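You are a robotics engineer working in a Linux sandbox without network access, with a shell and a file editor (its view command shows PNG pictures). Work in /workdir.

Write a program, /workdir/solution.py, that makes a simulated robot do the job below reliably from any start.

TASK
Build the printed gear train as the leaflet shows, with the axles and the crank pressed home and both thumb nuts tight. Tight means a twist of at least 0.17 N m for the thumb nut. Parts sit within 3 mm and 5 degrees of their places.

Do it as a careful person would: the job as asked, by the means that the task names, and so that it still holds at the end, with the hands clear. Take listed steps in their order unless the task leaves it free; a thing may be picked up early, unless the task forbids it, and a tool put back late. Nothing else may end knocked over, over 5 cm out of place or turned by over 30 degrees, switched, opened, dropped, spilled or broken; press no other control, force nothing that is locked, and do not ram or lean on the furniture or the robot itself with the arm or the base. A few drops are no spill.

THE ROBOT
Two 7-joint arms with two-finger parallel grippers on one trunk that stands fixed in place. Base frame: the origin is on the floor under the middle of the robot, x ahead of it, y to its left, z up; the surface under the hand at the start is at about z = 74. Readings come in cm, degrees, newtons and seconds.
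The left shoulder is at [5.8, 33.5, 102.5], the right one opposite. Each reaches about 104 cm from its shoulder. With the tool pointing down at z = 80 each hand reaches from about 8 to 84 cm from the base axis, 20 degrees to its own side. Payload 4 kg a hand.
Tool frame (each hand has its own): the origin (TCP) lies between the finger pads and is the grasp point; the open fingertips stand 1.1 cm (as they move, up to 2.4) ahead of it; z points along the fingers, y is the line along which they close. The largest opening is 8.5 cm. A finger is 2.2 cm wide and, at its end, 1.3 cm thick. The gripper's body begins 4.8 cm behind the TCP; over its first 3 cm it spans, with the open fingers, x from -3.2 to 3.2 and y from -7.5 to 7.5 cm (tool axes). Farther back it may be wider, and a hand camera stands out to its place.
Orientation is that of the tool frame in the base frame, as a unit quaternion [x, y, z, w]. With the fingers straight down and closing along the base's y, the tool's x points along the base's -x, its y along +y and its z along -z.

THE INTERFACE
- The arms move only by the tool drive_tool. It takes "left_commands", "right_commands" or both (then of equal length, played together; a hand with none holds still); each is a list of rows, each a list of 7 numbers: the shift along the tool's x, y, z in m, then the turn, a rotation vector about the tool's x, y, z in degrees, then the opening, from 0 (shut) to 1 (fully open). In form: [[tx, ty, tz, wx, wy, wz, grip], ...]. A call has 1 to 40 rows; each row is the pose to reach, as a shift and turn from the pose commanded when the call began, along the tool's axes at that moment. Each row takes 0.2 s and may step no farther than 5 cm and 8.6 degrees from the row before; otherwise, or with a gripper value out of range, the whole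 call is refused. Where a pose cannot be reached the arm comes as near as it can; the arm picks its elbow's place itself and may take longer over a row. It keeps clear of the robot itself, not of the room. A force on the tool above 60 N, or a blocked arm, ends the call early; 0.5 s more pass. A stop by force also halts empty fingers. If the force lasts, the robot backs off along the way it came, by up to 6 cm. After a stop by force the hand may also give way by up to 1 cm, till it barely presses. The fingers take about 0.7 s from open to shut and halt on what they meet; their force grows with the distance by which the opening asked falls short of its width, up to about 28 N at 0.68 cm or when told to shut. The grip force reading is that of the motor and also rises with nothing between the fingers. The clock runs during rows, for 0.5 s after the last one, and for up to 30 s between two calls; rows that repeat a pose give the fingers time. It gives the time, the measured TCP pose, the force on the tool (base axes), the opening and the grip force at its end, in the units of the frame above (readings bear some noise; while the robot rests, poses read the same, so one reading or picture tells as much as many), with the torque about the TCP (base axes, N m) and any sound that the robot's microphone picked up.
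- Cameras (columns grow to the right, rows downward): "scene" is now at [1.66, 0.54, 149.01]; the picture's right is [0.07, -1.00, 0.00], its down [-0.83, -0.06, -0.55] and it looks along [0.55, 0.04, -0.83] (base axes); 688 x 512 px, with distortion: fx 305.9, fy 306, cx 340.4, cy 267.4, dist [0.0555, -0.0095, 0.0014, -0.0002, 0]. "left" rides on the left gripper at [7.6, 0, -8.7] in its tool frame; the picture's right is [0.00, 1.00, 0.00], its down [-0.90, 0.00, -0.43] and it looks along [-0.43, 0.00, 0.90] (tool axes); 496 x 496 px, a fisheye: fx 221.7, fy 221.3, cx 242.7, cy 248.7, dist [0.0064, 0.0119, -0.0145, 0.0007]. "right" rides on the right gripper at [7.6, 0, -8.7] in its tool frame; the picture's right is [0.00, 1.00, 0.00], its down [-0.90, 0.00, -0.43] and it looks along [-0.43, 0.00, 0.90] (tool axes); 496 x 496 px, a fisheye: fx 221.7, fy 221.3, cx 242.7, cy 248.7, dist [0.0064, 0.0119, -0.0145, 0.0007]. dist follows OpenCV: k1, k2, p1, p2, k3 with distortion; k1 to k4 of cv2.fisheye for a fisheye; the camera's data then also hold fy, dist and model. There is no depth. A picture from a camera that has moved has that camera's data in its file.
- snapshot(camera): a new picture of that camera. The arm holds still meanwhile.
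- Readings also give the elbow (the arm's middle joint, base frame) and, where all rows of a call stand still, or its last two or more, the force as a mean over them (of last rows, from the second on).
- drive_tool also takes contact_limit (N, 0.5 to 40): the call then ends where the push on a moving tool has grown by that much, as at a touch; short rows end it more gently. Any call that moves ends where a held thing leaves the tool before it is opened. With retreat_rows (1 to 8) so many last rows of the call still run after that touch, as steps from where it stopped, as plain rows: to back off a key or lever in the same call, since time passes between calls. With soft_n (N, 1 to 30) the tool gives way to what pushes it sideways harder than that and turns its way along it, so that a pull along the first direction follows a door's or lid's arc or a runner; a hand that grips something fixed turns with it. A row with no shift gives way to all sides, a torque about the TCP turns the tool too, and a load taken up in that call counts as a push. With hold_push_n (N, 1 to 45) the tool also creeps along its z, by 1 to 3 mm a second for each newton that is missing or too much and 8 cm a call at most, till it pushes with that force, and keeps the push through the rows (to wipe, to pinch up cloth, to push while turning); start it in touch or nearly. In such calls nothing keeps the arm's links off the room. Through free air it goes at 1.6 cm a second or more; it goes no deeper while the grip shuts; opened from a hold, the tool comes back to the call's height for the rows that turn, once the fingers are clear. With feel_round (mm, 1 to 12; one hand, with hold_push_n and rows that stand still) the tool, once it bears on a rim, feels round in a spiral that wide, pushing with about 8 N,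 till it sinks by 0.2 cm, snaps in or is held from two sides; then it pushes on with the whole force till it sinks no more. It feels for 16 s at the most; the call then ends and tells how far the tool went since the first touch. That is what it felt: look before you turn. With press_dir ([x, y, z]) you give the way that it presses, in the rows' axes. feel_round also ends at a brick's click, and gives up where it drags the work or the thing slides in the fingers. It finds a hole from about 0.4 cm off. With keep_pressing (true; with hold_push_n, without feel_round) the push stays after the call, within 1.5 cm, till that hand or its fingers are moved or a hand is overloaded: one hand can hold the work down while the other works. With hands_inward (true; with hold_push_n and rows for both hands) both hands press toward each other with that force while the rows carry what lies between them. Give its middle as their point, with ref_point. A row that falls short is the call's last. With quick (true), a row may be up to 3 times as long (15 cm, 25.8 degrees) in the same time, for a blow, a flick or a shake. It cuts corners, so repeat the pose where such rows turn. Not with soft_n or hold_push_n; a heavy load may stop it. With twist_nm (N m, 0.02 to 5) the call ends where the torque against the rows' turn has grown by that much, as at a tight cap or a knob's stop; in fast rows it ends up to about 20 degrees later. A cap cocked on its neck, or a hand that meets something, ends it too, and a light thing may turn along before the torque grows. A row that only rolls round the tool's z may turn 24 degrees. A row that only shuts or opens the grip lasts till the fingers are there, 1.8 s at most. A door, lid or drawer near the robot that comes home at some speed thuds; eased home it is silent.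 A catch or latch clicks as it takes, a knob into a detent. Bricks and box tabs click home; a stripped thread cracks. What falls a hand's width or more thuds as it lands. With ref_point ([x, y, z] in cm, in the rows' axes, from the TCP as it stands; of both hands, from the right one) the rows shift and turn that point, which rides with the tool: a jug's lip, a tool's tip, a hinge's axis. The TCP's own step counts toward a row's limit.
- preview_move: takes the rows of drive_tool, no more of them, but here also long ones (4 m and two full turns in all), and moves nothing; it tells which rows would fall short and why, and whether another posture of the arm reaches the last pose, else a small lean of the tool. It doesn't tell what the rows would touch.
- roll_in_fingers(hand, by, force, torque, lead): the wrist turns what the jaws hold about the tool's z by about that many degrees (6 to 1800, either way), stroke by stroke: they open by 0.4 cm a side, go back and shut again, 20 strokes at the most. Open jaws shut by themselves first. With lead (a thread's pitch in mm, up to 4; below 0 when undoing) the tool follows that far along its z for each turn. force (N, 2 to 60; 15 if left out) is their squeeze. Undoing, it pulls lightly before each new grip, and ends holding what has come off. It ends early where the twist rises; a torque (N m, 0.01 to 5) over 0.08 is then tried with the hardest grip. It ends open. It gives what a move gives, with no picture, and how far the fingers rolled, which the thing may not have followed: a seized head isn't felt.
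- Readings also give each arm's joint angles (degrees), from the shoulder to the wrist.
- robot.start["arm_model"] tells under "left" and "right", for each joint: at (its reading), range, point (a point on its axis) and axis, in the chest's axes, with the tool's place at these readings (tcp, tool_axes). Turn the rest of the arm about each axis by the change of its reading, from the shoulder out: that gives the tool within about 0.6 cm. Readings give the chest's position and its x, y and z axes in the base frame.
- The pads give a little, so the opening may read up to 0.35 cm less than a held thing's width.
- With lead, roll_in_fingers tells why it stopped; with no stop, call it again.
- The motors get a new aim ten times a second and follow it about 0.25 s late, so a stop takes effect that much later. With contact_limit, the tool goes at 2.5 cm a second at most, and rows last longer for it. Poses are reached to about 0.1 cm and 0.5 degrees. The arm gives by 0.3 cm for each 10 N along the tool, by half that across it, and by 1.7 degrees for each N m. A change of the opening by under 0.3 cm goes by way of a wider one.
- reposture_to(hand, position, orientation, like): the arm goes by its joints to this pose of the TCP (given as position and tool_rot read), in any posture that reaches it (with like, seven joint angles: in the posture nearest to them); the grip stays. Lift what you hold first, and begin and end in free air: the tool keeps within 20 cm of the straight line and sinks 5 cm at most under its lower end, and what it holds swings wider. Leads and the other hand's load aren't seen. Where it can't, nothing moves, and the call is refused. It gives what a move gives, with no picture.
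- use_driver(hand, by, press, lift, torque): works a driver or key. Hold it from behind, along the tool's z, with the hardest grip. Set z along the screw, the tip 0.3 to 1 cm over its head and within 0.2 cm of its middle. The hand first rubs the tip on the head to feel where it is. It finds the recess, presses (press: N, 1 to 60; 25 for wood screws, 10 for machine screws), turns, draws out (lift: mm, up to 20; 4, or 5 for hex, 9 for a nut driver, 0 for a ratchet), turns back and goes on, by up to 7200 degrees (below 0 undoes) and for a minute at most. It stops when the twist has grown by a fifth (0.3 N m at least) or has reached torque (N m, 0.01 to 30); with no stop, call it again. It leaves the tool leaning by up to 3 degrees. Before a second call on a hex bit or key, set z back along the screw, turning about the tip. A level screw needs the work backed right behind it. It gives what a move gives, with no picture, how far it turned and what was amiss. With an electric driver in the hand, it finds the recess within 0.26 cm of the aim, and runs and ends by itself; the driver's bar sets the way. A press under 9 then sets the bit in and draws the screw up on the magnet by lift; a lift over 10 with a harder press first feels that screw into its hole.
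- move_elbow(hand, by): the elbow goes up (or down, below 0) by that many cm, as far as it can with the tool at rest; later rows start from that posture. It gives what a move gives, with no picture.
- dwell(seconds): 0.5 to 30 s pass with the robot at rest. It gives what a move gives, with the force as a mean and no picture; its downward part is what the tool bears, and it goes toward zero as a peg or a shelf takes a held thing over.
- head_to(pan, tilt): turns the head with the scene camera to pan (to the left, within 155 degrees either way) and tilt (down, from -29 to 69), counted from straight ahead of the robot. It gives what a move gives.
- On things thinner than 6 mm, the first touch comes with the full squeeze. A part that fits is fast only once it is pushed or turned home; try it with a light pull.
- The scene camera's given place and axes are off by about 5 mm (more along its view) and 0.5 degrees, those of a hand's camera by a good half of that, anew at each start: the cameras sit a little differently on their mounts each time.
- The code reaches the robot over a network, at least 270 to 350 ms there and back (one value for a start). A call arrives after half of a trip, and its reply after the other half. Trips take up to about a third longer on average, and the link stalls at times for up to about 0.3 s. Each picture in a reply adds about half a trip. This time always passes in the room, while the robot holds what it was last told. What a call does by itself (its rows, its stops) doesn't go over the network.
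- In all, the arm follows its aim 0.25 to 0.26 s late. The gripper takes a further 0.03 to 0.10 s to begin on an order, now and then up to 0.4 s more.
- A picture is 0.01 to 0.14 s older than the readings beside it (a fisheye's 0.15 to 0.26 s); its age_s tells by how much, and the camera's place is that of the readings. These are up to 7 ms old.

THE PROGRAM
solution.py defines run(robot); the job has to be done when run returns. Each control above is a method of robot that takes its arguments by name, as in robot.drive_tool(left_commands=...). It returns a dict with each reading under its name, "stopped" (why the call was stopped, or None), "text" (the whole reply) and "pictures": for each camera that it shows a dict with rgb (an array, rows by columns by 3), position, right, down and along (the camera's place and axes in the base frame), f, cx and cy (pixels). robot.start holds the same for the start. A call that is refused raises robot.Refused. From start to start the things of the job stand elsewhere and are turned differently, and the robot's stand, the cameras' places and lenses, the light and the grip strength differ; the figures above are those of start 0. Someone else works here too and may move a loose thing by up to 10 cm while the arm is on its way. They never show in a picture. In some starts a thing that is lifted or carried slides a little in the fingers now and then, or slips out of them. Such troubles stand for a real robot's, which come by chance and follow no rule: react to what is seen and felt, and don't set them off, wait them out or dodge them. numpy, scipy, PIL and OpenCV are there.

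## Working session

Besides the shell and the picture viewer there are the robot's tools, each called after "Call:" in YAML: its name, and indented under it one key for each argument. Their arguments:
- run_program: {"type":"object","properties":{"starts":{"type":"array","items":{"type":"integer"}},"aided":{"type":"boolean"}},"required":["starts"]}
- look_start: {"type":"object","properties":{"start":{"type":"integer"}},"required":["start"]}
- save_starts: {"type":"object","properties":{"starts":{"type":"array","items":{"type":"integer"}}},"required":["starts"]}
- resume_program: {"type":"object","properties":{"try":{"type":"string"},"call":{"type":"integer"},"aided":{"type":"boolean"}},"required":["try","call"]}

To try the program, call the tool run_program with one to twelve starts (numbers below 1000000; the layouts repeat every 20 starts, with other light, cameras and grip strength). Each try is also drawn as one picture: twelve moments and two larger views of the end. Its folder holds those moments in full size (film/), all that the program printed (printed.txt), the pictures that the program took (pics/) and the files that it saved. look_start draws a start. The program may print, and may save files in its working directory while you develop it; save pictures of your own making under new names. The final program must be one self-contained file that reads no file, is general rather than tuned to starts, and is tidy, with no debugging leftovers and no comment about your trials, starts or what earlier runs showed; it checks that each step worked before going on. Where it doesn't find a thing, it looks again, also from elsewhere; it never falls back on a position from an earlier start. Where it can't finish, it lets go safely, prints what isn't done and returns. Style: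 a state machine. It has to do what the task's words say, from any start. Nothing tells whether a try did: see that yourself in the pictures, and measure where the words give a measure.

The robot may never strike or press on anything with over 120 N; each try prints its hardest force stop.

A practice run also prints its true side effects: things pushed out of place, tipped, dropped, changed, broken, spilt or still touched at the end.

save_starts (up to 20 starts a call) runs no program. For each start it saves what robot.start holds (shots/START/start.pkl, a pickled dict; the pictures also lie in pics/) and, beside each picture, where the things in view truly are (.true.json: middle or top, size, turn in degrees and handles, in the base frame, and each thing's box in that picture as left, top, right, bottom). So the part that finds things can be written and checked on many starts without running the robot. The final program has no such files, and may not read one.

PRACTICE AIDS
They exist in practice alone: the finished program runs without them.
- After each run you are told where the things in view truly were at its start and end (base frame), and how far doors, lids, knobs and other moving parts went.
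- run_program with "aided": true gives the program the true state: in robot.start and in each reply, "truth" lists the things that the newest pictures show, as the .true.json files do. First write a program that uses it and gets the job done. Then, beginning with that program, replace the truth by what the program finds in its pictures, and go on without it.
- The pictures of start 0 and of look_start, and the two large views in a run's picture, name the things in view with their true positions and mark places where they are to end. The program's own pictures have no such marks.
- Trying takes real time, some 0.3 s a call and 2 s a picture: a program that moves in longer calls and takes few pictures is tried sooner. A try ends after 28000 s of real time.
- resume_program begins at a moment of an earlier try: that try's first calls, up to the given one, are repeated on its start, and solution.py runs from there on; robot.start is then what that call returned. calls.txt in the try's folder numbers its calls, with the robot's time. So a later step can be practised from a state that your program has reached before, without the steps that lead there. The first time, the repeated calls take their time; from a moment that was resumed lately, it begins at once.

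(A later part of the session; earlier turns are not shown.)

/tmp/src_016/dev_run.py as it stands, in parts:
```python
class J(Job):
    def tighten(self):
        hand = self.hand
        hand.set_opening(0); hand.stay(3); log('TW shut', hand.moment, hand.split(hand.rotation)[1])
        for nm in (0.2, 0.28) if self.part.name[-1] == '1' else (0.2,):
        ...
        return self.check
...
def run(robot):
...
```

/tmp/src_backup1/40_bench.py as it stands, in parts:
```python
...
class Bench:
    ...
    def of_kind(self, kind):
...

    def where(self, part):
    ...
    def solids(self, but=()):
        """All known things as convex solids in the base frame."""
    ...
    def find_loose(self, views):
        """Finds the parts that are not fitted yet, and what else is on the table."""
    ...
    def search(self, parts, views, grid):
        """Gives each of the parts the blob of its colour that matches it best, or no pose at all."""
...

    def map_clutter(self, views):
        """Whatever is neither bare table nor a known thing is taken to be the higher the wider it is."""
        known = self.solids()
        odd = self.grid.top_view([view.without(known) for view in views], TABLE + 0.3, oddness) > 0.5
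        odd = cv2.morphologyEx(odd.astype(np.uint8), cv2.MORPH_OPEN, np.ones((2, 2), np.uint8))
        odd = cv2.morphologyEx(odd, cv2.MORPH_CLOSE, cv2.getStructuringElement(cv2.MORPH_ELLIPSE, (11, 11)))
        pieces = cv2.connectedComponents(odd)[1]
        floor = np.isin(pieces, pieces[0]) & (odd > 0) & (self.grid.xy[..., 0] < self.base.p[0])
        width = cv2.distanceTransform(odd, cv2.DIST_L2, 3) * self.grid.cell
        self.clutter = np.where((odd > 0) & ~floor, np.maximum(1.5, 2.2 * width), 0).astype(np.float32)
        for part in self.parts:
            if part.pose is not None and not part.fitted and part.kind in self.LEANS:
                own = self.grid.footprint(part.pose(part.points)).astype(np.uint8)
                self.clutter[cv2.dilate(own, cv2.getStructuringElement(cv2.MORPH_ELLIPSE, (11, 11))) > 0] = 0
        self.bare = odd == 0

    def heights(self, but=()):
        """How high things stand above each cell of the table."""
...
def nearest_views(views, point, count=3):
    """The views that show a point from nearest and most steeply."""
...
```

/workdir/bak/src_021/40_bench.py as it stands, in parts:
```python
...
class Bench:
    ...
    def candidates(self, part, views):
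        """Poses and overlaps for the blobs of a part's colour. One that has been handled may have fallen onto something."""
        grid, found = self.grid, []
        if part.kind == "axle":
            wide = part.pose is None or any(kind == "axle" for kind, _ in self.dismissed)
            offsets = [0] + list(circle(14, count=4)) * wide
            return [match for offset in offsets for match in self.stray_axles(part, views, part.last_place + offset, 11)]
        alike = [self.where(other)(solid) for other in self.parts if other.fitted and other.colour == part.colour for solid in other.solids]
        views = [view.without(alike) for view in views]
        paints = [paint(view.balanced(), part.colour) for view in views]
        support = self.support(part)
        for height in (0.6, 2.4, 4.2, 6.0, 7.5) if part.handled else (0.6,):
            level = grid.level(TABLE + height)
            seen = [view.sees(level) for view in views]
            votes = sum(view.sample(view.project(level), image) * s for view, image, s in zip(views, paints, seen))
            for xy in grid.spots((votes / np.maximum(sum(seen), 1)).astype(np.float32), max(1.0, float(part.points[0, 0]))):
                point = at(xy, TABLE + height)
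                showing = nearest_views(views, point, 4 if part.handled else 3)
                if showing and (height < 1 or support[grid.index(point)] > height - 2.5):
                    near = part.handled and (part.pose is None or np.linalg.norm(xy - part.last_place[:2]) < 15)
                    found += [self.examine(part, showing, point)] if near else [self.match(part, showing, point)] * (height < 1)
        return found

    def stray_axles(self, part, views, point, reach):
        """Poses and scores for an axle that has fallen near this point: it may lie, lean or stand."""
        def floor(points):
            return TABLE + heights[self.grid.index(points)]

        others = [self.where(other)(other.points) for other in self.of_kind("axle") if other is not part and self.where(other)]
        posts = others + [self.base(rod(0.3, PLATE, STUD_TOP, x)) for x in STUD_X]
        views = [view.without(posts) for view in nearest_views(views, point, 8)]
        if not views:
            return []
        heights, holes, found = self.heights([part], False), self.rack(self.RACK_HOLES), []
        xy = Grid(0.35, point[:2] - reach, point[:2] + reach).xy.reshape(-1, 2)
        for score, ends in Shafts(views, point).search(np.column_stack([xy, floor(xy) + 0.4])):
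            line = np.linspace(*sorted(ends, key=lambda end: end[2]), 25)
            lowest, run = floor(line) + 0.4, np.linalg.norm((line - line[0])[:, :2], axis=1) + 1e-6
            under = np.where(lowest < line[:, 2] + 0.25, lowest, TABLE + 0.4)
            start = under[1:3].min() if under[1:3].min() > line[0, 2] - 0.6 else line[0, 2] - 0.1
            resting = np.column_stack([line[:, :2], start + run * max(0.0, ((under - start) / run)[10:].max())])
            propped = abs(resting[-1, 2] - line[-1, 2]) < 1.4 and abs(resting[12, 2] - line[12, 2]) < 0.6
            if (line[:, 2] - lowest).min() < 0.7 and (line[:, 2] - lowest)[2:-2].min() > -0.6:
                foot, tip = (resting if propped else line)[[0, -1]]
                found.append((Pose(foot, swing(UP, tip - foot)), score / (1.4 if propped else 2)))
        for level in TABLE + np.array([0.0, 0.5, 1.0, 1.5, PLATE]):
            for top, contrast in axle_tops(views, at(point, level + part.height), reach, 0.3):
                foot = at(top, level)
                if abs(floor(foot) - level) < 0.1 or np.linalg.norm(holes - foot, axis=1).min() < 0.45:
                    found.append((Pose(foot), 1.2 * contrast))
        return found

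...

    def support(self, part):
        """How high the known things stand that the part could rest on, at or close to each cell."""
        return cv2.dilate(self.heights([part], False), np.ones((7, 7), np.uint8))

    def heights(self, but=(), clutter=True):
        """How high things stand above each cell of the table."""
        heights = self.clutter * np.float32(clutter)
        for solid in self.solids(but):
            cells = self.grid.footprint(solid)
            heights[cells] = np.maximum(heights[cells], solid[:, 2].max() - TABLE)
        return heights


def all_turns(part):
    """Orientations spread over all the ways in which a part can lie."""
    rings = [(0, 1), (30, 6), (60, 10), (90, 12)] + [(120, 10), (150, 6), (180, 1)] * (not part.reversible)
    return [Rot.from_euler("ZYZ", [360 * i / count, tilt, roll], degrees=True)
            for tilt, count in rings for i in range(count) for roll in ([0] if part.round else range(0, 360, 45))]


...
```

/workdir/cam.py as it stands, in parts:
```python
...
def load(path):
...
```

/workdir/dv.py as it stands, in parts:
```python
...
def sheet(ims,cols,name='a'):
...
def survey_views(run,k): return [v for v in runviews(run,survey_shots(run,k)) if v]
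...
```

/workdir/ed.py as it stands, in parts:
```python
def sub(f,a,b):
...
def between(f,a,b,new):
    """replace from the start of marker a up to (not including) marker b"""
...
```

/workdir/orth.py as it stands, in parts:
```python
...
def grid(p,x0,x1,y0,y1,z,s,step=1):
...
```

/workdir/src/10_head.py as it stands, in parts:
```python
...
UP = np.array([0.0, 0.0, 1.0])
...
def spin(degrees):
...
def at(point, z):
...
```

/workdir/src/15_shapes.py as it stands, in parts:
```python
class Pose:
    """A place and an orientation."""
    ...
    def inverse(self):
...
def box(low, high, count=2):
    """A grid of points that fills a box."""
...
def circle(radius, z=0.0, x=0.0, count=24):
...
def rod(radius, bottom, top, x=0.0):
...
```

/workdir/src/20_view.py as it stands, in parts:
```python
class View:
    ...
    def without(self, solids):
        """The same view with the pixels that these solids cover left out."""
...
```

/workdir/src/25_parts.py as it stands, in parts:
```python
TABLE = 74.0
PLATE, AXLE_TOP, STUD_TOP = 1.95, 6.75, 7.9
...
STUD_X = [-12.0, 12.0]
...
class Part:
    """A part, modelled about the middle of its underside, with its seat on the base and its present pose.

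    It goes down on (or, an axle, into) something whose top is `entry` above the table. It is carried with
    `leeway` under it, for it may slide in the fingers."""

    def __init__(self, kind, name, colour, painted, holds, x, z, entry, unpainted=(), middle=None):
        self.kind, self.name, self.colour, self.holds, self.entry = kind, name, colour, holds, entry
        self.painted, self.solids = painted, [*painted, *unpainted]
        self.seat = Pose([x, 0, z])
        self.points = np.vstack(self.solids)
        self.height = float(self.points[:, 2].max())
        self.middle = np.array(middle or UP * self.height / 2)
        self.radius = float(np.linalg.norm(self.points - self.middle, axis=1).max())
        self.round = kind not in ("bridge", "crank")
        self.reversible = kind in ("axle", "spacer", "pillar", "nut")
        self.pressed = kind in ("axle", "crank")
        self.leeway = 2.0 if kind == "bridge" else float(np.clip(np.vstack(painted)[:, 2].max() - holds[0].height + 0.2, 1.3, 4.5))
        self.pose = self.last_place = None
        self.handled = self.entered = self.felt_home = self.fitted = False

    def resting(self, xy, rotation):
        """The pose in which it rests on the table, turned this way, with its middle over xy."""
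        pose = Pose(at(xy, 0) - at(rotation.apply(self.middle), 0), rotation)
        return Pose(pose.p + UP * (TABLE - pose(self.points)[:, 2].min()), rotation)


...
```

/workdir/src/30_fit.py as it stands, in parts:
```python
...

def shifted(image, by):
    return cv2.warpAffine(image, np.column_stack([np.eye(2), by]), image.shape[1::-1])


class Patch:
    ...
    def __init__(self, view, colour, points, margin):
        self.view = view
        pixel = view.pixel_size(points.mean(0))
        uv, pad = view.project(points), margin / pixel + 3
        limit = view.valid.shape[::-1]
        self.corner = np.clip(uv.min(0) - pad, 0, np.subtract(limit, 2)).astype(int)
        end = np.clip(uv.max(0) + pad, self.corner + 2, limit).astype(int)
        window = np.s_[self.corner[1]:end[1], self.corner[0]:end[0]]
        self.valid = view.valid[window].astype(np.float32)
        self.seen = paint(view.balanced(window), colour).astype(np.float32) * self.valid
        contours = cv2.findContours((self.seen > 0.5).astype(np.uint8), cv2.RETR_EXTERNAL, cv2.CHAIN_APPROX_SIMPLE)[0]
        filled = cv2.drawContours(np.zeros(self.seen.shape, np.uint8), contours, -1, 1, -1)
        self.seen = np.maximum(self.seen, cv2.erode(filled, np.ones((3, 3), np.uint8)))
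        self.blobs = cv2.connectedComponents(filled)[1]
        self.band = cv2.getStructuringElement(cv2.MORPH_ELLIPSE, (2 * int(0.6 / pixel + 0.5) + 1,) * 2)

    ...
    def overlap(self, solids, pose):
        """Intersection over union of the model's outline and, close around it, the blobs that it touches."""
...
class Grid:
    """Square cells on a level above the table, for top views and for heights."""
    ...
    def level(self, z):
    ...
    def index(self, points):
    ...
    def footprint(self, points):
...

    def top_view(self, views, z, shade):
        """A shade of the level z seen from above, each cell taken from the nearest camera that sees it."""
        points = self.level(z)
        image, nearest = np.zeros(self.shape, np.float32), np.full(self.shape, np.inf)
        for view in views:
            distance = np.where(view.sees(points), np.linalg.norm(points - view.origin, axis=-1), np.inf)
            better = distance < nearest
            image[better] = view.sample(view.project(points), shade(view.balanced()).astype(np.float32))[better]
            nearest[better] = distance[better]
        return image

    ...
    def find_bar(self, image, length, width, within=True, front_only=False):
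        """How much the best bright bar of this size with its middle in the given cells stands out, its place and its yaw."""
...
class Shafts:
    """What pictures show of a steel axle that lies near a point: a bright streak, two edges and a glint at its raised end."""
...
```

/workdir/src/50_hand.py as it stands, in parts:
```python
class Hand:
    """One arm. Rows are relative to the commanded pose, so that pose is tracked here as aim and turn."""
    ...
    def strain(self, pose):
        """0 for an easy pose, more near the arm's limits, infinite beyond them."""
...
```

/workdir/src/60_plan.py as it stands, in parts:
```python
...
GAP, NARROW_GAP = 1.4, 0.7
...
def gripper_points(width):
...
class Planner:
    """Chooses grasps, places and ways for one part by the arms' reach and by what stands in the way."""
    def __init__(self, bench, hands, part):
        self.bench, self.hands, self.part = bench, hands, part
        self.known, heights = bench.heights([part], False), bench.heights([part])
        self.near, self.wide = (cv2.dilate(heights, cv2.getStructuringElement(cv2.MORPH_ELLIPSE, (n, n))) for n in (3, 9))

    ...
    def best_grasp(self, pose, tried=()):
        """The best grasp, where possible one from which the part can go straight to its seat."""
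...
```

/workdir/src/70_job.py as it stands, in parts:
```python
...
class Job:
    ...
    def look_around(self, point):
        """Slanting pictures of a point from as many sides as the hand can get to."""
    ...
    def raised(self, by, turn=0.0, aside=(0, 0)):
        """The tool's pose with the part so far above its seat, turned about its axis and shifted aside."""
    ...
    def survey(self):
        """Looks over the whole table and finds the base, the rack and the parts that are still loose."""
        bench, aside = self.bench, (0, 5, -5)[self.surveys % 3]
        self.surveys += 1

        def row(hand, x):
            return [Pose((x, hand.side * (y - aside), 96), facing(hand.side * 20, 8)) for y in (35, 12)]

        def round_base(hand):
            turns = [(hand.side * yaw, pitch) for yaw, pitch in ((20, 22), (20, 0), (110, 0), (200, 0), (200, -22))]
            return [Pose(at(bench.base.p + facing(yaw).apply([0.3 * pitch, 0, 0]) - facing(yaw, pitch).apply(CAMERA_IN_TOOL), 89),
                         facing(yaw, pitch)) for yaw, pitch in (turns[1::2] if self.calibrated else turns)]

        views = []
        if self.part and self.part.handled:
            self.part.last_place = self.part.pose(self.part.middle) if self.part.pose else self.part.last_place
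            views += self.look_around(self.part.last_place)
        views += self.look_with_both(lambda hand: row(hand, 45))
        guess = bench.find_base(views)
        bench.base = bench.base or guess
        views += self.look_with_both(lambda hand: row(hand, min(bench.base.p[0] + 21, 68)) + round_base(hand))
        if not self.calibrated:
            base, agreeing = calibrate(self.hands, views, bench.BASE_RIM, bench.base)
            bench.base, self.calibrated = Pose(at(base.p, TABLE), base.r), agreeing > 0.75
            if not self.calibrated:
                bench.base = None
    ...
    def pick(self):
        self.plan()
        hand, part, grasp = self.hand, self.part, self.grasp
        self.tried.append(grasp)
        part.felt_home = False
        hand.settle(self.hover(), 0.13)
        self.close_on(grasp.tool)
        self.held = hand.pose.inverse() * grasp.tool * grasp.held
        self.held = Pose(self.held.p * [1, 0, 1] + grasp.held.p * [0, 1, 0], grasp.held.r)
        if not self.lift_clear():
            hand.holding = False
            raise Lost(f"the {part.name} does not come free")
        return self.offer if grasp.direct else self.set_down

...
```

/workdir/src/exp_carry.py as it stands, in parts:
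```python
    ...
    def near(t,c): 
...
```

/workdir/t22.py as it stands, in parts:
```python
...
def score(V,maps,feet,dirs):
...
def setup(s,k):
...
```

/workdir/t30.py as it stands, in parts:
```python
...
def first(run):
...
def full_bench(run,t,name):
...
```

```bash
cd /workdir; sed -n 30,50p t22.py; cat > t34.py <<'E'
from t30 import *
import t22
def test(B,part,V,point,true):
    others=[B.where(o)(o.points) for o in B.of_kind('axle') if o is not part and B.where(o)]
    posts=others+[B.base(rod(0.3,PLATE,STUD_TOP,x)) for x in STUD_X]
    W=[v.without(posts) for v in nearest_views(V,point,8)]; H=B.heights([part],False)
    xy=Grid(0.2,point[:2]-11,point[:2]+11).xy.reshape(-1,2); S=Shafts(W,point); out=[]
    for lev in (0,.5,1,1.5,1.95):
        ok=cv2.dilate((np.abs(H-lev)<.1).astype(np.uint8),np.ones((3,3),np.uint8))[B.grid.index(xy)]>0
        if not ok.any(): continue
        feet=np.column_stack([xy[ok],np.full(ok.sum(),TABLE+lev)]); s=S.score(S.sharp,feet,feet+5.8*UP); 
        for _ in range(2):
            i=s.argmax(); out.append((round(float(s[i]),2),feet[i].round(1).tolist())); s[np.linalg.norm(feet-feet[i],axis=1)<1.5]=0
    print(true,sorted(out,reverse=True)[:4])
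run='021_start100'; V=survey_views(run,1); B,part=full_bench(run,200,'axle 1'); test(B,part,V,np.array([49.9,14.05,76.]),(57.9,16.6,75.5)); test(B,part,V,np.array([59,16.7,76.]),'')
for s,k,pt,tl in t22.CASES:
    B,V,part,c=t22.setup(s,k); test(B,part,V,np.array(pt,float)+[3,2,0],(pt,tl))
E
python3 t34.py
```

```text
    run=f'019_start{s}'; c=drops(run)[k]; V=[v for v in runviews(run,c['idx']) if v]
    B=Bench(); B.base=c['base']; 
    for p in B.parts: p.fitted=p.name in c['fitted']
    br=B.find_bridge(V); B.of_kind('bridge')[0].pose=br; B.rack=Pose(at(br.p,TABLE),spin(br.yaw))
    ax=B.of_kind('axle'); i=int(c['name'][-1])-1
    for j,(a,h) in enumerate(zip(ax,B.RACK_HOLES)):
        if j>i: a.pose=Pose(B.rack(h))
    return B,V,ax[i],c
CASES=[(72,0,(47.9,-5.4,74.4),90),(73,0,(50.2,7.4,74.4),90),(73,1,(48.6,-2.2,75.4),69),(75,0,(49.9,8.9,75.2),84),(75,1,(48.4,0.9,75.8),59),(76,0,(45.4,2.7,75.2),73),(76,1,(48.5,-1.1,78.4),0),(77,0,(29.2,-7.7,76.4),90),(77,2,(39.2,-1.0,74.7),84),(77,3,(38,-2.7,74.4),90),(79,0,(59.4,2.9,74.4),90),(79,1,(57.7,0.9,75.0),78),(72,1,(52.4,-2,77.4),0),(74,0,(58.8,8.8,77.4),0),(79,2,(63.8,5,77.4),8)]
def detect(B,V,part,point,reach=12):
    rng=np.random.default_rng(0)
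    posts=[B.base(rod(0.3,PLATE,STUD_TOP,x)) for x in STUD_X]+[B.where(o)(o.solids[0]) for o in B.of_kind('axle') if o is not part and B.where(o) is not None]
    V=[v.without(posts) for v in nearest_views(V,point,8)]; maps=[rod_maps(v,point) for v in V]
    H=B.heights([p for p in B.parts if p.kind=='axle'],False)
    xy=Grid(0.3,point[:2]-reach,point[:2]+reach).xy.reshape(-1,2)
    floor=lambda p: TABLE+H[B.grid.index(p)]
    feet=np.column_stack([xy,floor(xy)+0.4]); coarse=[np.array([cv2.dilate(x,np.ones((3,3),np.uint8)) for x in m]) for m in maps]
    found=[]
    for slope,n in ((0,48),(12,48),(24,44),(38,36),(55,24),(72,12),(90,1)):
        for yaw in np.arange(n)*360/n:
            d=Rot.from_euler('ZY',[yaw,-slope],degrees=True).apply([1,0,0]); sc=score(V,coarse,feet,d)
(57.9, 16.6, 75.5) [(0.98, [57.9, 16.5, 75.5]), (0.51, [57.9, 16.7, 74.5]), (0.37, [50.1, 18.3, 74.0]), (0.24, [47.1, 6.5, 74.0])]
 [(1.0, [57.8, 16.5, 75.5]), (0.41, [64.2, 25.5, 74.0]), (0.4, [58.0, 16.7, 74.5]), (0.32, [50.0, 18.3, 74.0])]
((47.9, -5.4, 74.4), 90) [(0.28, [61.7, 6.0, 74.0]), (0.23, [46.7, -3.4, 74.0]), (0.22, [59.1, 4.6, 74.5]), (0.22, [46.7, -5.2, 75.0])]
((50.2, 7.4, 74.4), 90) [(0.23, [60.6, 4.8, 74.5]), (0.23, [49.4, 7.4, 74.0]), (0.23, [49.4, 4.8, 74.0]), (0.22, [44.4, 9.8, 76.0])]
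((48.6, -2.2, 75.4), 69) [(0.33, [47.8, -1.6, 74.0]), (0.27, [49.8, 9.0, 74.0]), (0.21, [47.2, -2.2, 75.0]), (0.21, [43.4, 4.6, 76.0])]
((49.9, 8.9, 75.2), 84) [(0.23, [47.3, 15.7, 75.0]), (0.21, [50.5, 10.3, 74.0]), (0.19, [44.5, 21.7, 74.0]), (0.18, [61.3, 5.9, 74.5])]
((48.4, 0.9, 75.8), 59) [(0.34, [50.2, 8.7, 74.0]), (0.33, [51.8, 7.3, 74.5]), (0.26, [52.4, 6.9, 75.5]), (0.25, [51.6, 7.5, 74.0])]
((45.4, 2.7, 75.2), 73) [(0.25, [44.4, -2.5, 74.0]), (0.24, [48.0, 2.7, 74.5]), (0.24, [46.4, 2.5, 74.0]), (0.18, [46.4, 1.5, 74.5])]
((48.5, -1.1, 78.4), 0) [(0.86, [48.5, -1.3, 75.5]), (0.35, [43.9, -2.5, 74.0]), (0.31, [46.7, 2.5, 74.0]), (0.26, [48.1, -1.1, 74.5])]
((29.2, -7.7, 76.4), 90) [(0.3, [29.8, -13.9, 75.0]), (0.28, [30.2, -9.3, 76.0]), (0.25, [23.8, -10.7, 75.0]), (0.24, [37.6, -16.7, 74.0])]
((39.2, -1.0, 74.7), 84) [(0.34, [43.0, 2.2, 75.5]), (0.25, [41.2, -1.2, 74.0]), (0.24, [39.4, -1.2, 74.0]), (0.2, [44.8, 2.8, 75.5])]
((38, -2.7, 74.4), 90) [(0.35, [41.2, -1.1, 74.0]), (0.27, [41.4, -1.1, 74.5]), (0.26, [42.8, -0.7, 75.5]), (0.26, [39.4, -1.1, 74.0])]
((59.4, 2.9, 74.4), 90) [(0.28, [54.8, 15.1, 74.0]), (0.25, [53.8, 8.9, 75.0]), (0.23, [59.8, 2.9, 74.0]), (0.21, [53.8, 8.3, 76.0])]
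((57.7, 0.9, 75.0), 78) [(0.56, [66.7, 1.7, 74.0]), (0.48, [66.7, 5.3, 74.0]), (0.21, [55.9, 2.3, 75.0]), (0.18, [55.5, 2.3, 76.0])]
((52.4, -2, 77.4), 0) [(0.39, [48.8, -2.4, 74.0]), (0.38, [64.0, 7.6, 74.0]), (0.33, [52.4, -2.2, 75.5]), (0.19, [53.6, -2.0, 74.5])]
((58.8, 8.8, 77.4), 0) [(0.42, [58.6, 8.8, 75.5]), (0.21, [68.4, 21.4, 74.0]), (0.19, [60.0, 9.2, 74.5]), (0.18, [71.8, 1.2, 74.0])]
((63.8, 5, 77.4), 8) [(0.41, [66.4, 5.2, 75.5]), (0.24, [68.0, 5.8, 74.5]), (0.22, [59.8, 3.2, 74.0]), (0.2, [65.0, 4.6, 75.5])]
```

```bash
cd /workdir; python3 - <<'E'
from ed import *
B,J='40_bench.py','70_job.py'
sub(B,'''        others = [self.where(other)(other.points) for other in self.of_kind("axle")''','''        def on_floor(feet):
            return np.abs(floor(feet[..., None, :] + circle(0.5, count=8)) - feet[..., None, 2]).min(-1) < 0.1

        others = [self.where(other)(other.points) for other in self.of_kind("axle")''')
sub(B,'''        heights, holes, found = self.heights([part], False), self.rack(self.RACK_HOLES), []
''','''        heights, holes, shafts, found = self.heights([part], False), self.rack(self.RACK_HOLES), Shafts(views, point), []
''')
sub(B,'for score, ends in Shafts(views, point).search(','for score, ends in shafts.search(')
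sub(B,'''                if np.abs(floor(foot + circle(0.5)) - level).min() < 0.1 or np.linalg.norm(holes - foot, axis=1).min() < 0.45:
                    found.append((Pose(foot), 1.2 * contrast))
''','''                if on_floor(foot) or np.linalg.norm(holes - foot, axis=1).min() < 0.45:
                    found.append((Pose(foot), 1.2 * contrast))
            feet = Grid(0.2, point[:2] - reach, point[:2] + reach).level(level).reshape(-1, 3)
            scores = shafts.score(shafts.sharp, feet, feet + part.height * UP) * on_floor(feet)
            found.append((Pose(feet[scores.argmax()]), scores.max() / 1.2))
''')
sub(B,'self.stray_axles(part, views, part.last_place + offset, 11)','self.stray_axles(part, views, part.trail[0] + offset, 11)')
sub(B,'np.linalg.norm(xy - part.last_place[:2]) < 15','np.linalg.norm(xy - part.trail[0][:2]) < 15')
sub('25_parts.py','        self.pose = self.last_place = None\n','        self.pose, self.trail = None, []\n')
sub('25_parts.py','''`leeway` under it, for it may slide in the fingers."""''','''`leeway` under it, for it may slide in the fingers. Its `trail` lists where to look for it once it is lost."""''')
sub(J,'''        if self.part and self.part.handled:
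            self.part.last_place = self.part.pose(self.part.middle) if self.part.pose else self.part.last_place
            views += self.look_around(self.part.last_place)
''','''        if part and part.handled:
            part.trail = [part.pose(part.middle)] + part.trail[-3:] if part.pose else part.trail[1:] + part.trail[:1]
            views += self.look_around(part.trail[0])
''')
sub(J,'bench, aside = self.bench, (0, 5, -5)[self.surveys % 3]','bench, part, aside = self.bench, self.part, (0, 5, -5)[self.surveys % 3]')
sub(J,'''        part.felt_home = False
''','''        part.trail, part.felt_home = [part.pose(part.middle), (self.bench.base * part.seat)(part.middle)], False
''')
E
grep -n "last_place" src/*.py; cat > t34.py <<'E'
from t30 import *
run='021_start100'; V=survey_views(run,1); B,part=full_bench(run,200,'axle 1'); part.trail=[np.array([49.9,14.05,76.])]; part.pose=Pose(part.trail[0]); t=time.time()
B.find_loose(V); print(part.pose(part.middle),part.pose.tilt,part.score,time.time()-t)
H=[]
st=pickle.load(open(sorted(glob.glob('shots/*/start.pkl'))[0],'rb')); H=[Hand(NS(start=st),n) for n in('left','right')]
for run in ['021_start%d'%s for s in (106,111,117,119,110,118)]+['020_start%d'%s for s in (83,95)]:
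    B=first(run); out=[]
    for p in B.parts:
        if p.pose and p.kind!='axle' and p.pose.p[0]>B.rack.p[0]-2:
            g=Planner(B,H,p).best_grasp(p.pose); out.append(f"{p.name}:{g.cost:.1f}{'' if g.direct else '*'}")
    print(run,*out)
E
python3 t34.py
```

```text
[57.9  16.45 78.4 ] 0.0 0.7804949717538231 65.5786702632904
021_start106 pillar 1:11.1* bridge:7.5 thumb nut 2:0.7
021_start111 green spacer:0.2 pinion:0.2 bridge:17.1 thumb nut 1:10.9*
021_start117 green spacer:0.3 green gear:0.3 pillar 2:1.0 bridge:23.0 crank:0.3
021_start119 pinion:1.5 bridge:17.8
021_start110 blue spacer:0.8 bridge:18.5
021_start118 green spacer:0.4 purple spacer:0.2 pillar 1:10.3* bridge:17.0 thumb nut 1:0.5 crank:48.4*
020_start83 green spacer:0.8 pillar 2:0.2 bridge:18.8
020_start95 pinion:0.1 bridge:17.9 thumb nut 1:0.1
```

```bash
cd /workdir; for s in 106 111 117 118; do grep -A8 "== pick \(bridge\|crank\|pillar 1\)" runs/021_start$s/log.txt | grep "grasp" | sed -E 's/  +/ /g' | tr '\n' ';'; echo; done; cat > t34.py <<'E'
from t30 import *
st=pickle.load(open(sorted(glob.glob('shots/*/start.pkl'))[0],'rb')); H=[Hand(NS(start=st),n) for n in('left','right')]
for run,name in (('021_start118','crank'),('021_start117','bridge'),('021_start106','pillar 1'),('021_start111','thumb nut 1'),('021_start118','pillar 1')):
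    B,p=full_bench(run,1000,name); pl=Planner(B,H,p); g=pl.best_grasp(p.pose); pts=g.tool(gripper_points(round(g.hold.width+GAP,1)))
    ov=TABLE+pl.near[B.grid.index(pts)]-pts[:,2]; 
    print(run,name,p.pose(p.middle),round(p.pose.tilt),g.hand.name,g.hold,round(g.pitch),round(180-g.tool.tilt),g.direct,round(g.cost,1),'strain',round(g.hand.strain(g.tool),1),[round(pl.overlap(h,pts),2) for h in(pl.known,pl.near,pl.wide)],g.tool.inverse()(pts[ov.argmax()]))
E
python3 t34.py
```

```text
 937.8 grasp right (1.6, 1.5, 0.0, 90.0, True) -15 False 11.2; 971.3 grasp left (1.6, 1.5, 0.0, 90.0, True) 0 True 0.1;1072.7 grasp right (2.2, -0.15, 0.0, 1, True) 0 True 1.5;1620.4 grasp right (2.4, 0.3, 0.0, 16, True) 0 True 0.9;
 736.4 grasp right (1.6, 1.5, 0.0, 90.0, True) 0 True 0.9; 808.5 grasp right (2.2, -0.15, 0.0, 1, True) 0 True 0.2;
 671.8 grasp left (1.6, 1.5, 0.0, 90.0, True) -62 False 13.6; 708.9 grasp right (1.6, 1.5, 0.0, 90.0, True) 0 True 1.2; 822.1 grasp left (2.2, -0.15, 0.0, 1, True) 0 True 2.7;1359.3 grasp right (2.4, 0.3, 0.0, 16, True) 0 True 0.3;
 716.9 grasp right (1.6, 1.5, 0.0, 90.0, True) -15 False 10.3; 750.1 grasp left (1.6, 1.5, 0.0, 90.0, True) 0 True 0.1; 822.1 grasp right (2.2, -0.15, 0.0, 1, True) 0 True 0.8;1329.9 grasp right (2.4, 0.3, 0.0, 16, True) -15 False 9.7;1358.8 grasp right (2.4, 0.3, 0.0, 16, True) 0 True 2.0;
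021_start118 crank [ 77.04 -26.89  75.12] 90 right Hold(width=0.85, height=2.1, x=3.0, slack=90.0, for_fitting=False) 118 28 False 48.4 strain 0.5 [-0.17, 4.99, 6.55] [ 1.9   5.1  -2.59]
021_start117 bridge [48.42 -7.14 75.88] 0 left Hold(width=2.2, height=-0.15, x=0.0, slack=1, for_fitting=True) 0 0 True 2.7 strain 0.6 [-0.95, -0.95, 0.05] [-1.1   1.8   2.29]
021_start106 pillar 1 [75.22 -4.38 75.9 ] 0 right Hold(width=1.6, height=1.5, x=0.0, slack=90.0, for_fitting=True) 15 15 False 11.1 strain 1.5 [-1.58, -1.58, -0.51] [1.1  1.5  2.35]
021_start111 thumb nut 1 [65.69  8.17 74.6 ] 0 left Hold(width=2.35, height=0.25, x=0.0, slack=90.0, for_fitting=True) -30 30 False 10.9 strain 0.0 [-0.37, -0.37, 0.3] [-1.1   1.9   2.26]
021_start118 pillar 1 [72.75 -3.2  75.9 ] 0 right Hold(width=1.6, height=1.5, x=0.0, slack=90.0, for_fitting=True) -15 15 False 10.3 strain 0.8 [-1.58, -1.58, -0.34] [-1.1   1.5   2.35]
```

```bash
cd /workdir; python3 - <<'E'
from ed import *
B='40_bench.py'
sub(B,'''    LEAFLET = 42.0, 15.5, np.tan(np.radians(60))
''','''    LEAFLET = [box((x, y - 1.5, 1.73 * y), (x + 7.1, y - 0.25, 1.73 * (y + 1.25)))
               for x in np.arange(-21.3, 21, 7.1) for y in np.arange(0, 15, 1.25)]
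''')
between(B,'    def map_clutter(','    def support(','''    def odd_cells(self, views, known):
        """The cells in which the pictures show neither bare table nor one of the known solids."""
        odd = self.grid.top_view([view.without(known) for view in views], TABLE + 0.3, oddness) > 0.5
        odd = cv2.morphologyEx(odd.astype(np.uint8), cv2.MORPH_OPEN, np.ones((2, 2), np.uint8))
        return cv2.morphologyEx(odd, cv2.MORPH_CLOSE, disc(11))

    def find_leaflet(self, views):
        """The leaflet stands behind the rack and leans back. It is found by its lower edge; returns its solids."""
        behind = (np.abs(self.grid.xy - self.rack.p[:2] - [13, 0]) < [10, 30]).all(-1)
        odd = self.odd_cells(views, self.solids()).astype(np.float32)
        score, xy, yaw = self.grid.find_bar(odd, 42.6, 3.0, behind, front_only=True)
        return [Pose(at(xy, TABLE), spin(yaw))(solid) for solid in self.LEAFLET if score > 0.4]

    def map_clutter(self, views):
        """Whatever is neither bare table nor a known thing is taken to be the higher the wider it is."""
        leaflet = self.find_leaflet(views)
        odd = self.odd_cells(views, self.solids() + leaflet)
        pieces = cv2.connectedComponents(odd)[1]
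        floor = np.isin(pieces, pieces[0]) & (odd > 0) & (self.grid.xy[..., 0] < self.base.p[0])
        width = cv2.distanceTransform(odd, cv2.DIST_L2, 3) * self.grid.cell
        clutter = np.where((odd > 0) & ~floor, np.maximum(1.5, 2.2 * width), 0).astype(np.float32)
        for part in self.parts:
            if part.pose is not None and not part.fitted and part.kind != "bridge":
                own = self.grid.footprint(part.pose(part.points)).astype(np.uint8)
                clutter[cv2.dilate(own, disc(11)) > 0] = 0
        self.clutter, self.bare = self.grid.raised(clutter, leaflet), odd == 0

''')
between(B,'''        heights = self.clutter * np.float32(clutter)''','''

def all_turns''','''        return self.grid.raised(self.clutter * np.float32(clutter), self.solids(but))
''')
sub('30_fit.py','''    def top_view(self''','''    def raised(self, heights, solids):
        """Raises the heights to those of the solids that stand over the cells."""
        for solid in solids:
            cells = self.footprint(solid)
            heights[cells] = np.maximum(heights[cells], solid[:, 2].max() - TABLE)
        return heights

    def top_view(self''')
sub('30_fit.py','''def shifted(''','''def disc(size):
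    return cv2.getStructuringElement(cv2.MORPH_ELLIPSE, (size, size))


def shifted(''')
sub('30_fit.py','cv2.getStructuringElement(cv2.MORPH_ELLIPSE, (2 * int(0.6 / pixel + 0.5) + 1,) * 2)','disc(2 * int(0.6 / pixel + 0.5) + 1)')
sub('60_plan.py','cv2.getStructuringElement(cv2.MORPH_ELLIPSE, (n, n))) for n in (3, 9))','disc(size)) for size in (3, 9))')
E
cat >> t34.py <<'E'
ims=[]
for run in ('021_start118','021_start111','021_start106','021_start117'):
    B=first(run); ims.append(cv2.resize(cv2.applyColorMap((B.heights()*10).clip(0,255).astype(np.uint8)[::-1,::-1].copy(),cv2.COLORMAP_JET),(630,390)))
sheet(ims,2)
E
python3 t34.py
```

```text
021_start118 crank [ 77.04 -26.89  75.12] 90 right Hold(width=0.85, height=2.1, x=3.0, slack=90.0, for_fitting=False) 118 28 False 48.4 strain 0.5 [-0.17, 6.6, 8.77] [ 1.9   5.1  -2.59]
021_start117 bridge [48.42 -7.14 75.88] 0 left Hold(width=2.2, height=-0.15, x=0.0, slack=1, for_fitting=True) 0 0 True 2.7 strain 0.6 [-0.95, -0.95, 0.05] [-1.1   1.8   2.29]
021_start106 pillar 1 [75.22 -4.38 75.9 ] 0 right Hold(width=1.6, height=1.5, x=0.0, slack=90.0, for_fitting=True) 15 15 False 11.3 strain 1.5 [-1.58, -1.58, 0.16] [1.1  1.5  2.35]
021_start111 thumb nut 1 [65.69  8.17 74.6 ] 0 left Hold(width=2.35, height=0.25, x=0.0, slack=90.0, for_fitting=True) 15 15 False 14.0 strain 1.8 [-0.38, -0.38, 6.73] [1.1  1.9  2.26]
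021_start118 pillar 1 [72.75 -3.2  75.9 ] 0 right Hold(width=1.6, height=1.5, x=0.0, slack=90.0, for_fitting=True) -15 15 False 10.4 strain 0.8 [-1.58, -1.58, 0.01] [-1.1   1.5   2.35]
```

View /workdir/v/a.png

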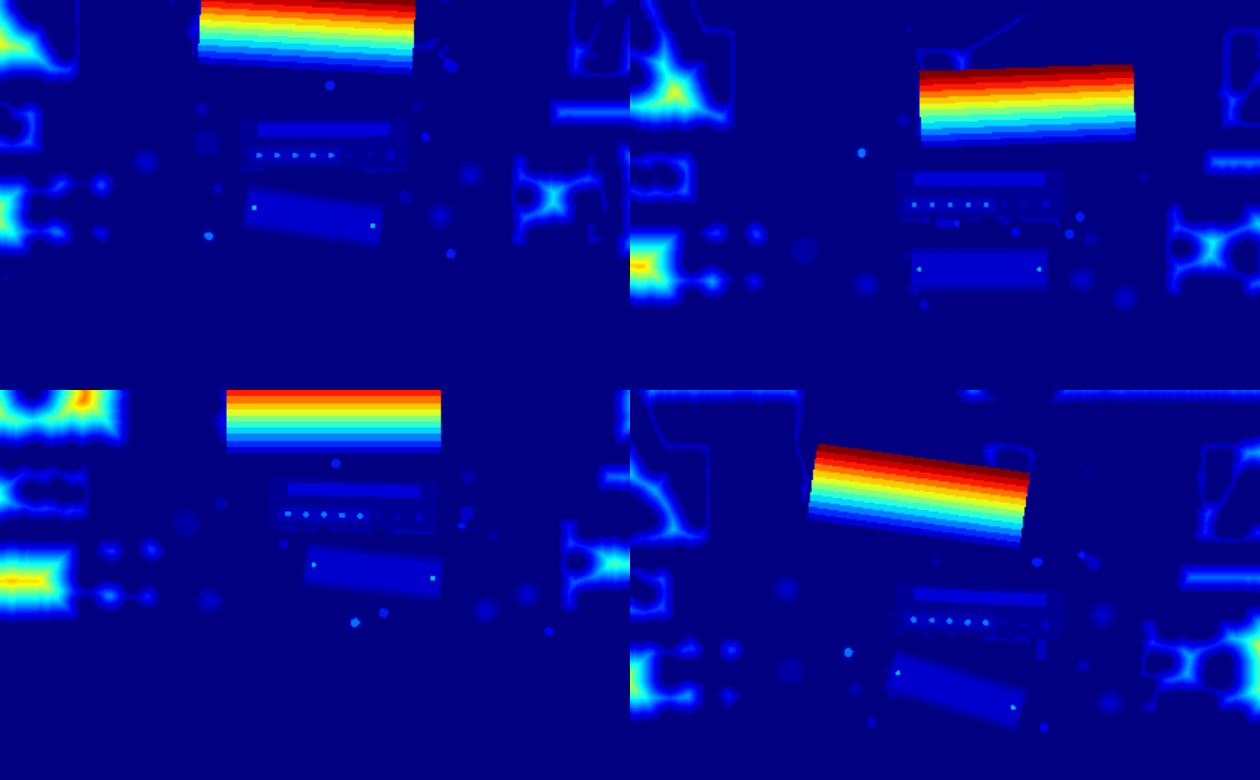

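```bash
cd /workdir && ls && wc -l src/*.py && cat mk.sh && cat src/dev_common.py src/dev_run.py
```

```text
ba0.npy
ba0.py
bak
cam.py
dv.py
ed.py
exp_data.py
explib.py
lg.sh
log.txt
mk.sh
mounts.pkl
orth.py
pics
pin.py
pr.sh
runs
sh.py
shots
shots.pks
solution.py
src
st.py
start0
t1.py
t10.py
t11.py
t12.py
t13.py
t14.py
t15.py
t16.py
t17.py
t18.py
t19.py
t2.py
t20.py
t21.py
t22.py
t23.py
t24.py
t25.py
t26.py
t27.py
t28.py
t29.py
t3.py
t30.py
t31.py
t32.py
t33.py
t34.py
t4.py
t5.py
t6.py
t7.py
t8.py
t9.py
t_cal.py
tile.py
truth.py
v
    79 src/10_head.py
    54 src/15_shapes.py
    77 src/20_view.py
    75 src/25_parts.py
   361 src/30_fit.py
   365 src/40_bench.py
   153 src/50_hand.py
   176 src/60_plan.py
   514 src/70_job.py
    68 src/dev_bridge.py
    70 src/dev_common.py
    12 src/dev_drop.py
    10 src/dev_inj.py
    22 src/dev_nut.py
     2 src/dev_run.py
    41 src/dev_skel.py
    65 src/exp_carry.py
    18 src/exp_move.py
  2162 total
#!/bin/bash
cat src/[0-9]*.py src/dev_common.py src/$1.py > solution.py && python3 -c "import ast;ast.parse(open('solution.py').read())"


import pickle as _pk, time as _tm, traceback as _tb
np.set_printoptions(precision=2, suppress=True, linewidth=200)
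_LOG = open('log.txt', 'w'); _SH = open('shots.pks', 'wb'); _ST = dict(n=0, truth=[], last=None, tag='')
def log(*a): print(f"{(_ST['last'] or {}).get('time_s', 0):6.1f}", *a, file=_LOG, flush=True)
class Spy:
    def __init__(s, robot): s.r = robot; s.start = robot.start; s.Refused = robot.Refused; _ST['last'] = robot.start
    def __getattr__(s, name):
        f = getattr(s.r, name)
        def call(**kw):
            r = f(**kw)
            if name == 'snapshot':
                cam = kw['camera']; p = dict(r['pictures'][cam]); l = _ST['last']
                p['rgb'] = cv2.imencode('.jpg', np.asarray(p['rgb']), [cv2.IMWRITE_JPEG_QUALITY, 96, cv2.IMWRITE_JPEG_SAMPLING_FACTOR, cv2.IMWRITE_JPEG_SAMPLING_FACTOR_444])[1]
                p.update(tag=_ST['tag'], hand=cam, truth=r.get('truth'), t=l['time_s'])
                if cam != 'scene': p.update(tcp=np.array(l[cam + '_position']), quat=l[cam + '_tool_rot'], width=l[cam + '_gripper_width'])
                _pk.dump(p, _SH); _SH.flush(); _ST['truth'] = r.get('truth') or []; log('snap', _ST['n'], cam, _ST['tag']); _ST['n'] += 1
                return r
            if 'time_s' not in r: return r
            _ST['last'] = r
            h = kw.get('hand') or ('left' if 'left_commands' in kw else 'right')
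            ex = [l for l in r['text'].split('\n') if not l.startswith(('time_s', 'left_', 'right_', 'chest', 'head', 'stopped')) and 'joints allow' not in l]
            o = {k: v for k, v in kw.items() if 'commands' not in k and k not in ('hand', 'position', 'orientation', 'like')}
            log(' ', h[0], len(kw.get(h + '_commands', [])) or name, o or '', np.array(r[h + '_position']), 'F', np.array(r[h + '_contact_force']), 'M', np.array(r[h + '_moment']), 'w', r[h + '_gripper_width'], 'q', np.array(r[h + '_joint angles']).astype(int), r['stopped'] or '', ex or '')
            return r
        return call
def _true_of(part, near):
    names = {'axle': 'steel axle', 'spacer': 'gear spacer', 'pinion': 'drive pinion', 'pillar': 'bridge pillar', 'bridge': 'gear bridge', 'gear': 'gear', 'nut': 'nut', 'crank': 'crank'}
    T = [t for t in _ST['truth'] if t['name'].endswith(names[part.kind])]
    return min(T, key=lambda t: np.linalg.norm(np.array(t['centre']) - near)) if T else None
def drive(job, state=None, surveys=6, limit=2500):
    state = state or job.prepare
    while state:
        _ST['tag'] = f"{state.__name__} {job.part.name if job.part else ''}"; c0 = _tm.process_time()
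        log('==', _ST['tag']); name = state.__name__; job.bench.last_check = None
        try:
            state = state()
        except (Trouble, job.robot.Refused) as trouble:
            log('!! TROUBLE', type(trouble).__name__, trouble); print(f"{_ST['last']['time_s']:.0f}s {name}", end=' '); _ST['tag'] = 'recover'
            state = job.note(trouble)
            if job.surveys > surveys or _ST['last']['time_s'] > limit: state = job.give_up
        except Exception:
            log(_tb.format_exc()); print(_tb.format_exc()[-700:]); return
        p = job.part
        if name == 'survey':
            log('  base', job.bench.base and (job.bench.base.p, round(job.bench.base.yaw, 2)), 'mounts', *[h.mount.round(3).tolist().__repr__().replace(',', '') for h in job.hands], job.hands[0].bias)
            for q in job.bench.parts:
                if not q.fitted and (q.kind != 'axle' or q.handled): log('  LOOSE', q.name, *([q.pose(q.middle), round(q.pose.tilt), round(q.pose.yaw), round(getattr(q, 'score', 0), 2)] if q.pose else ['-']))
        if (name.startswith('find_') or name.startswith('inspect')) and p.pose:
            t = _true_of(p, p.pose(p.middle)); log('  found', p.pose(p.middle), round(p.pose.tilt, 1), round(p.pose.yaw, 1), 'true', t and (t['centre'], t.get('tilt')))
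        if name == 'tighten': log('  TWISTS', np.array(getattr(job, 'twists', [])))
        if name == 'check': log('  CHECK', p.name, job.bench.last_check and np.array(job.bench.last_check))
        if name in ('enter', 'lower', 'lay_bridge'): log('  GAP', name, p.name, round(job.gap(), 2))
        if name == 'pick' and job.grasp: log('  grasp', job.grasp.hand.name, tuple(job.grasp.hold), round(job.grasp.pitch), job.grasp.direct, round(job.grasp.cost, 1))
        if name == 'offer':
            T = [t for t in _ST['truth'] if t['name'].endswith('base')]
            log('  base', job.bench.base.p, round(job.bench.base.yaw, 2), 'true', T and (T[0]['centre'], T[0].get('yaw')), 'held', job.held.p, job.held.r.as_rotvec(degrees=True), 'goal', job.goal.p)
        if _tm.process_time() - c0 > 2: log(f'  cpu {_tm.process_time() - c0:.1f}')
class Dropper(Spy):
    """Practice only: opens the fingers in mid-carry to rehearse the recovery."""
    share = None
    def drive_tool(s, **kw):
        call = Spy.__getattr__(s, 'drive_tool'); key = next(k for k in kw if 'commands' in k); rows = [list(r) for r in kw[key]]
        if s.share is None or not s.job.hand.holding or len(kw) > 1 or len(rows) < 6 or not _ST['tag'].startswith(('offer', 'set_down')): return call(**kw)
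        k = int(2 + s.share * (len(rows) - 4)); s.share = None; log('INJECT row', k, 'of', len(rows)); print('INJ', s.job.part.name, end=' ')
        rows = (rows + [rows[-1]] * 3)[:k + 3]
        for i in range(k, k + 3): rows[i] = rows[i][:6] + [min(1.0, (s.job.hand.width + 0.9) / 8.6)]
        call(**{key: rows}); r = dict(call(**{key: [[0] * 7] * 2})); r['stopped'] = 'the held thing left the tool'
        return r
def run(robot):
    drive(Job(Spy(robot)), surveys=12, limit=4000)
```

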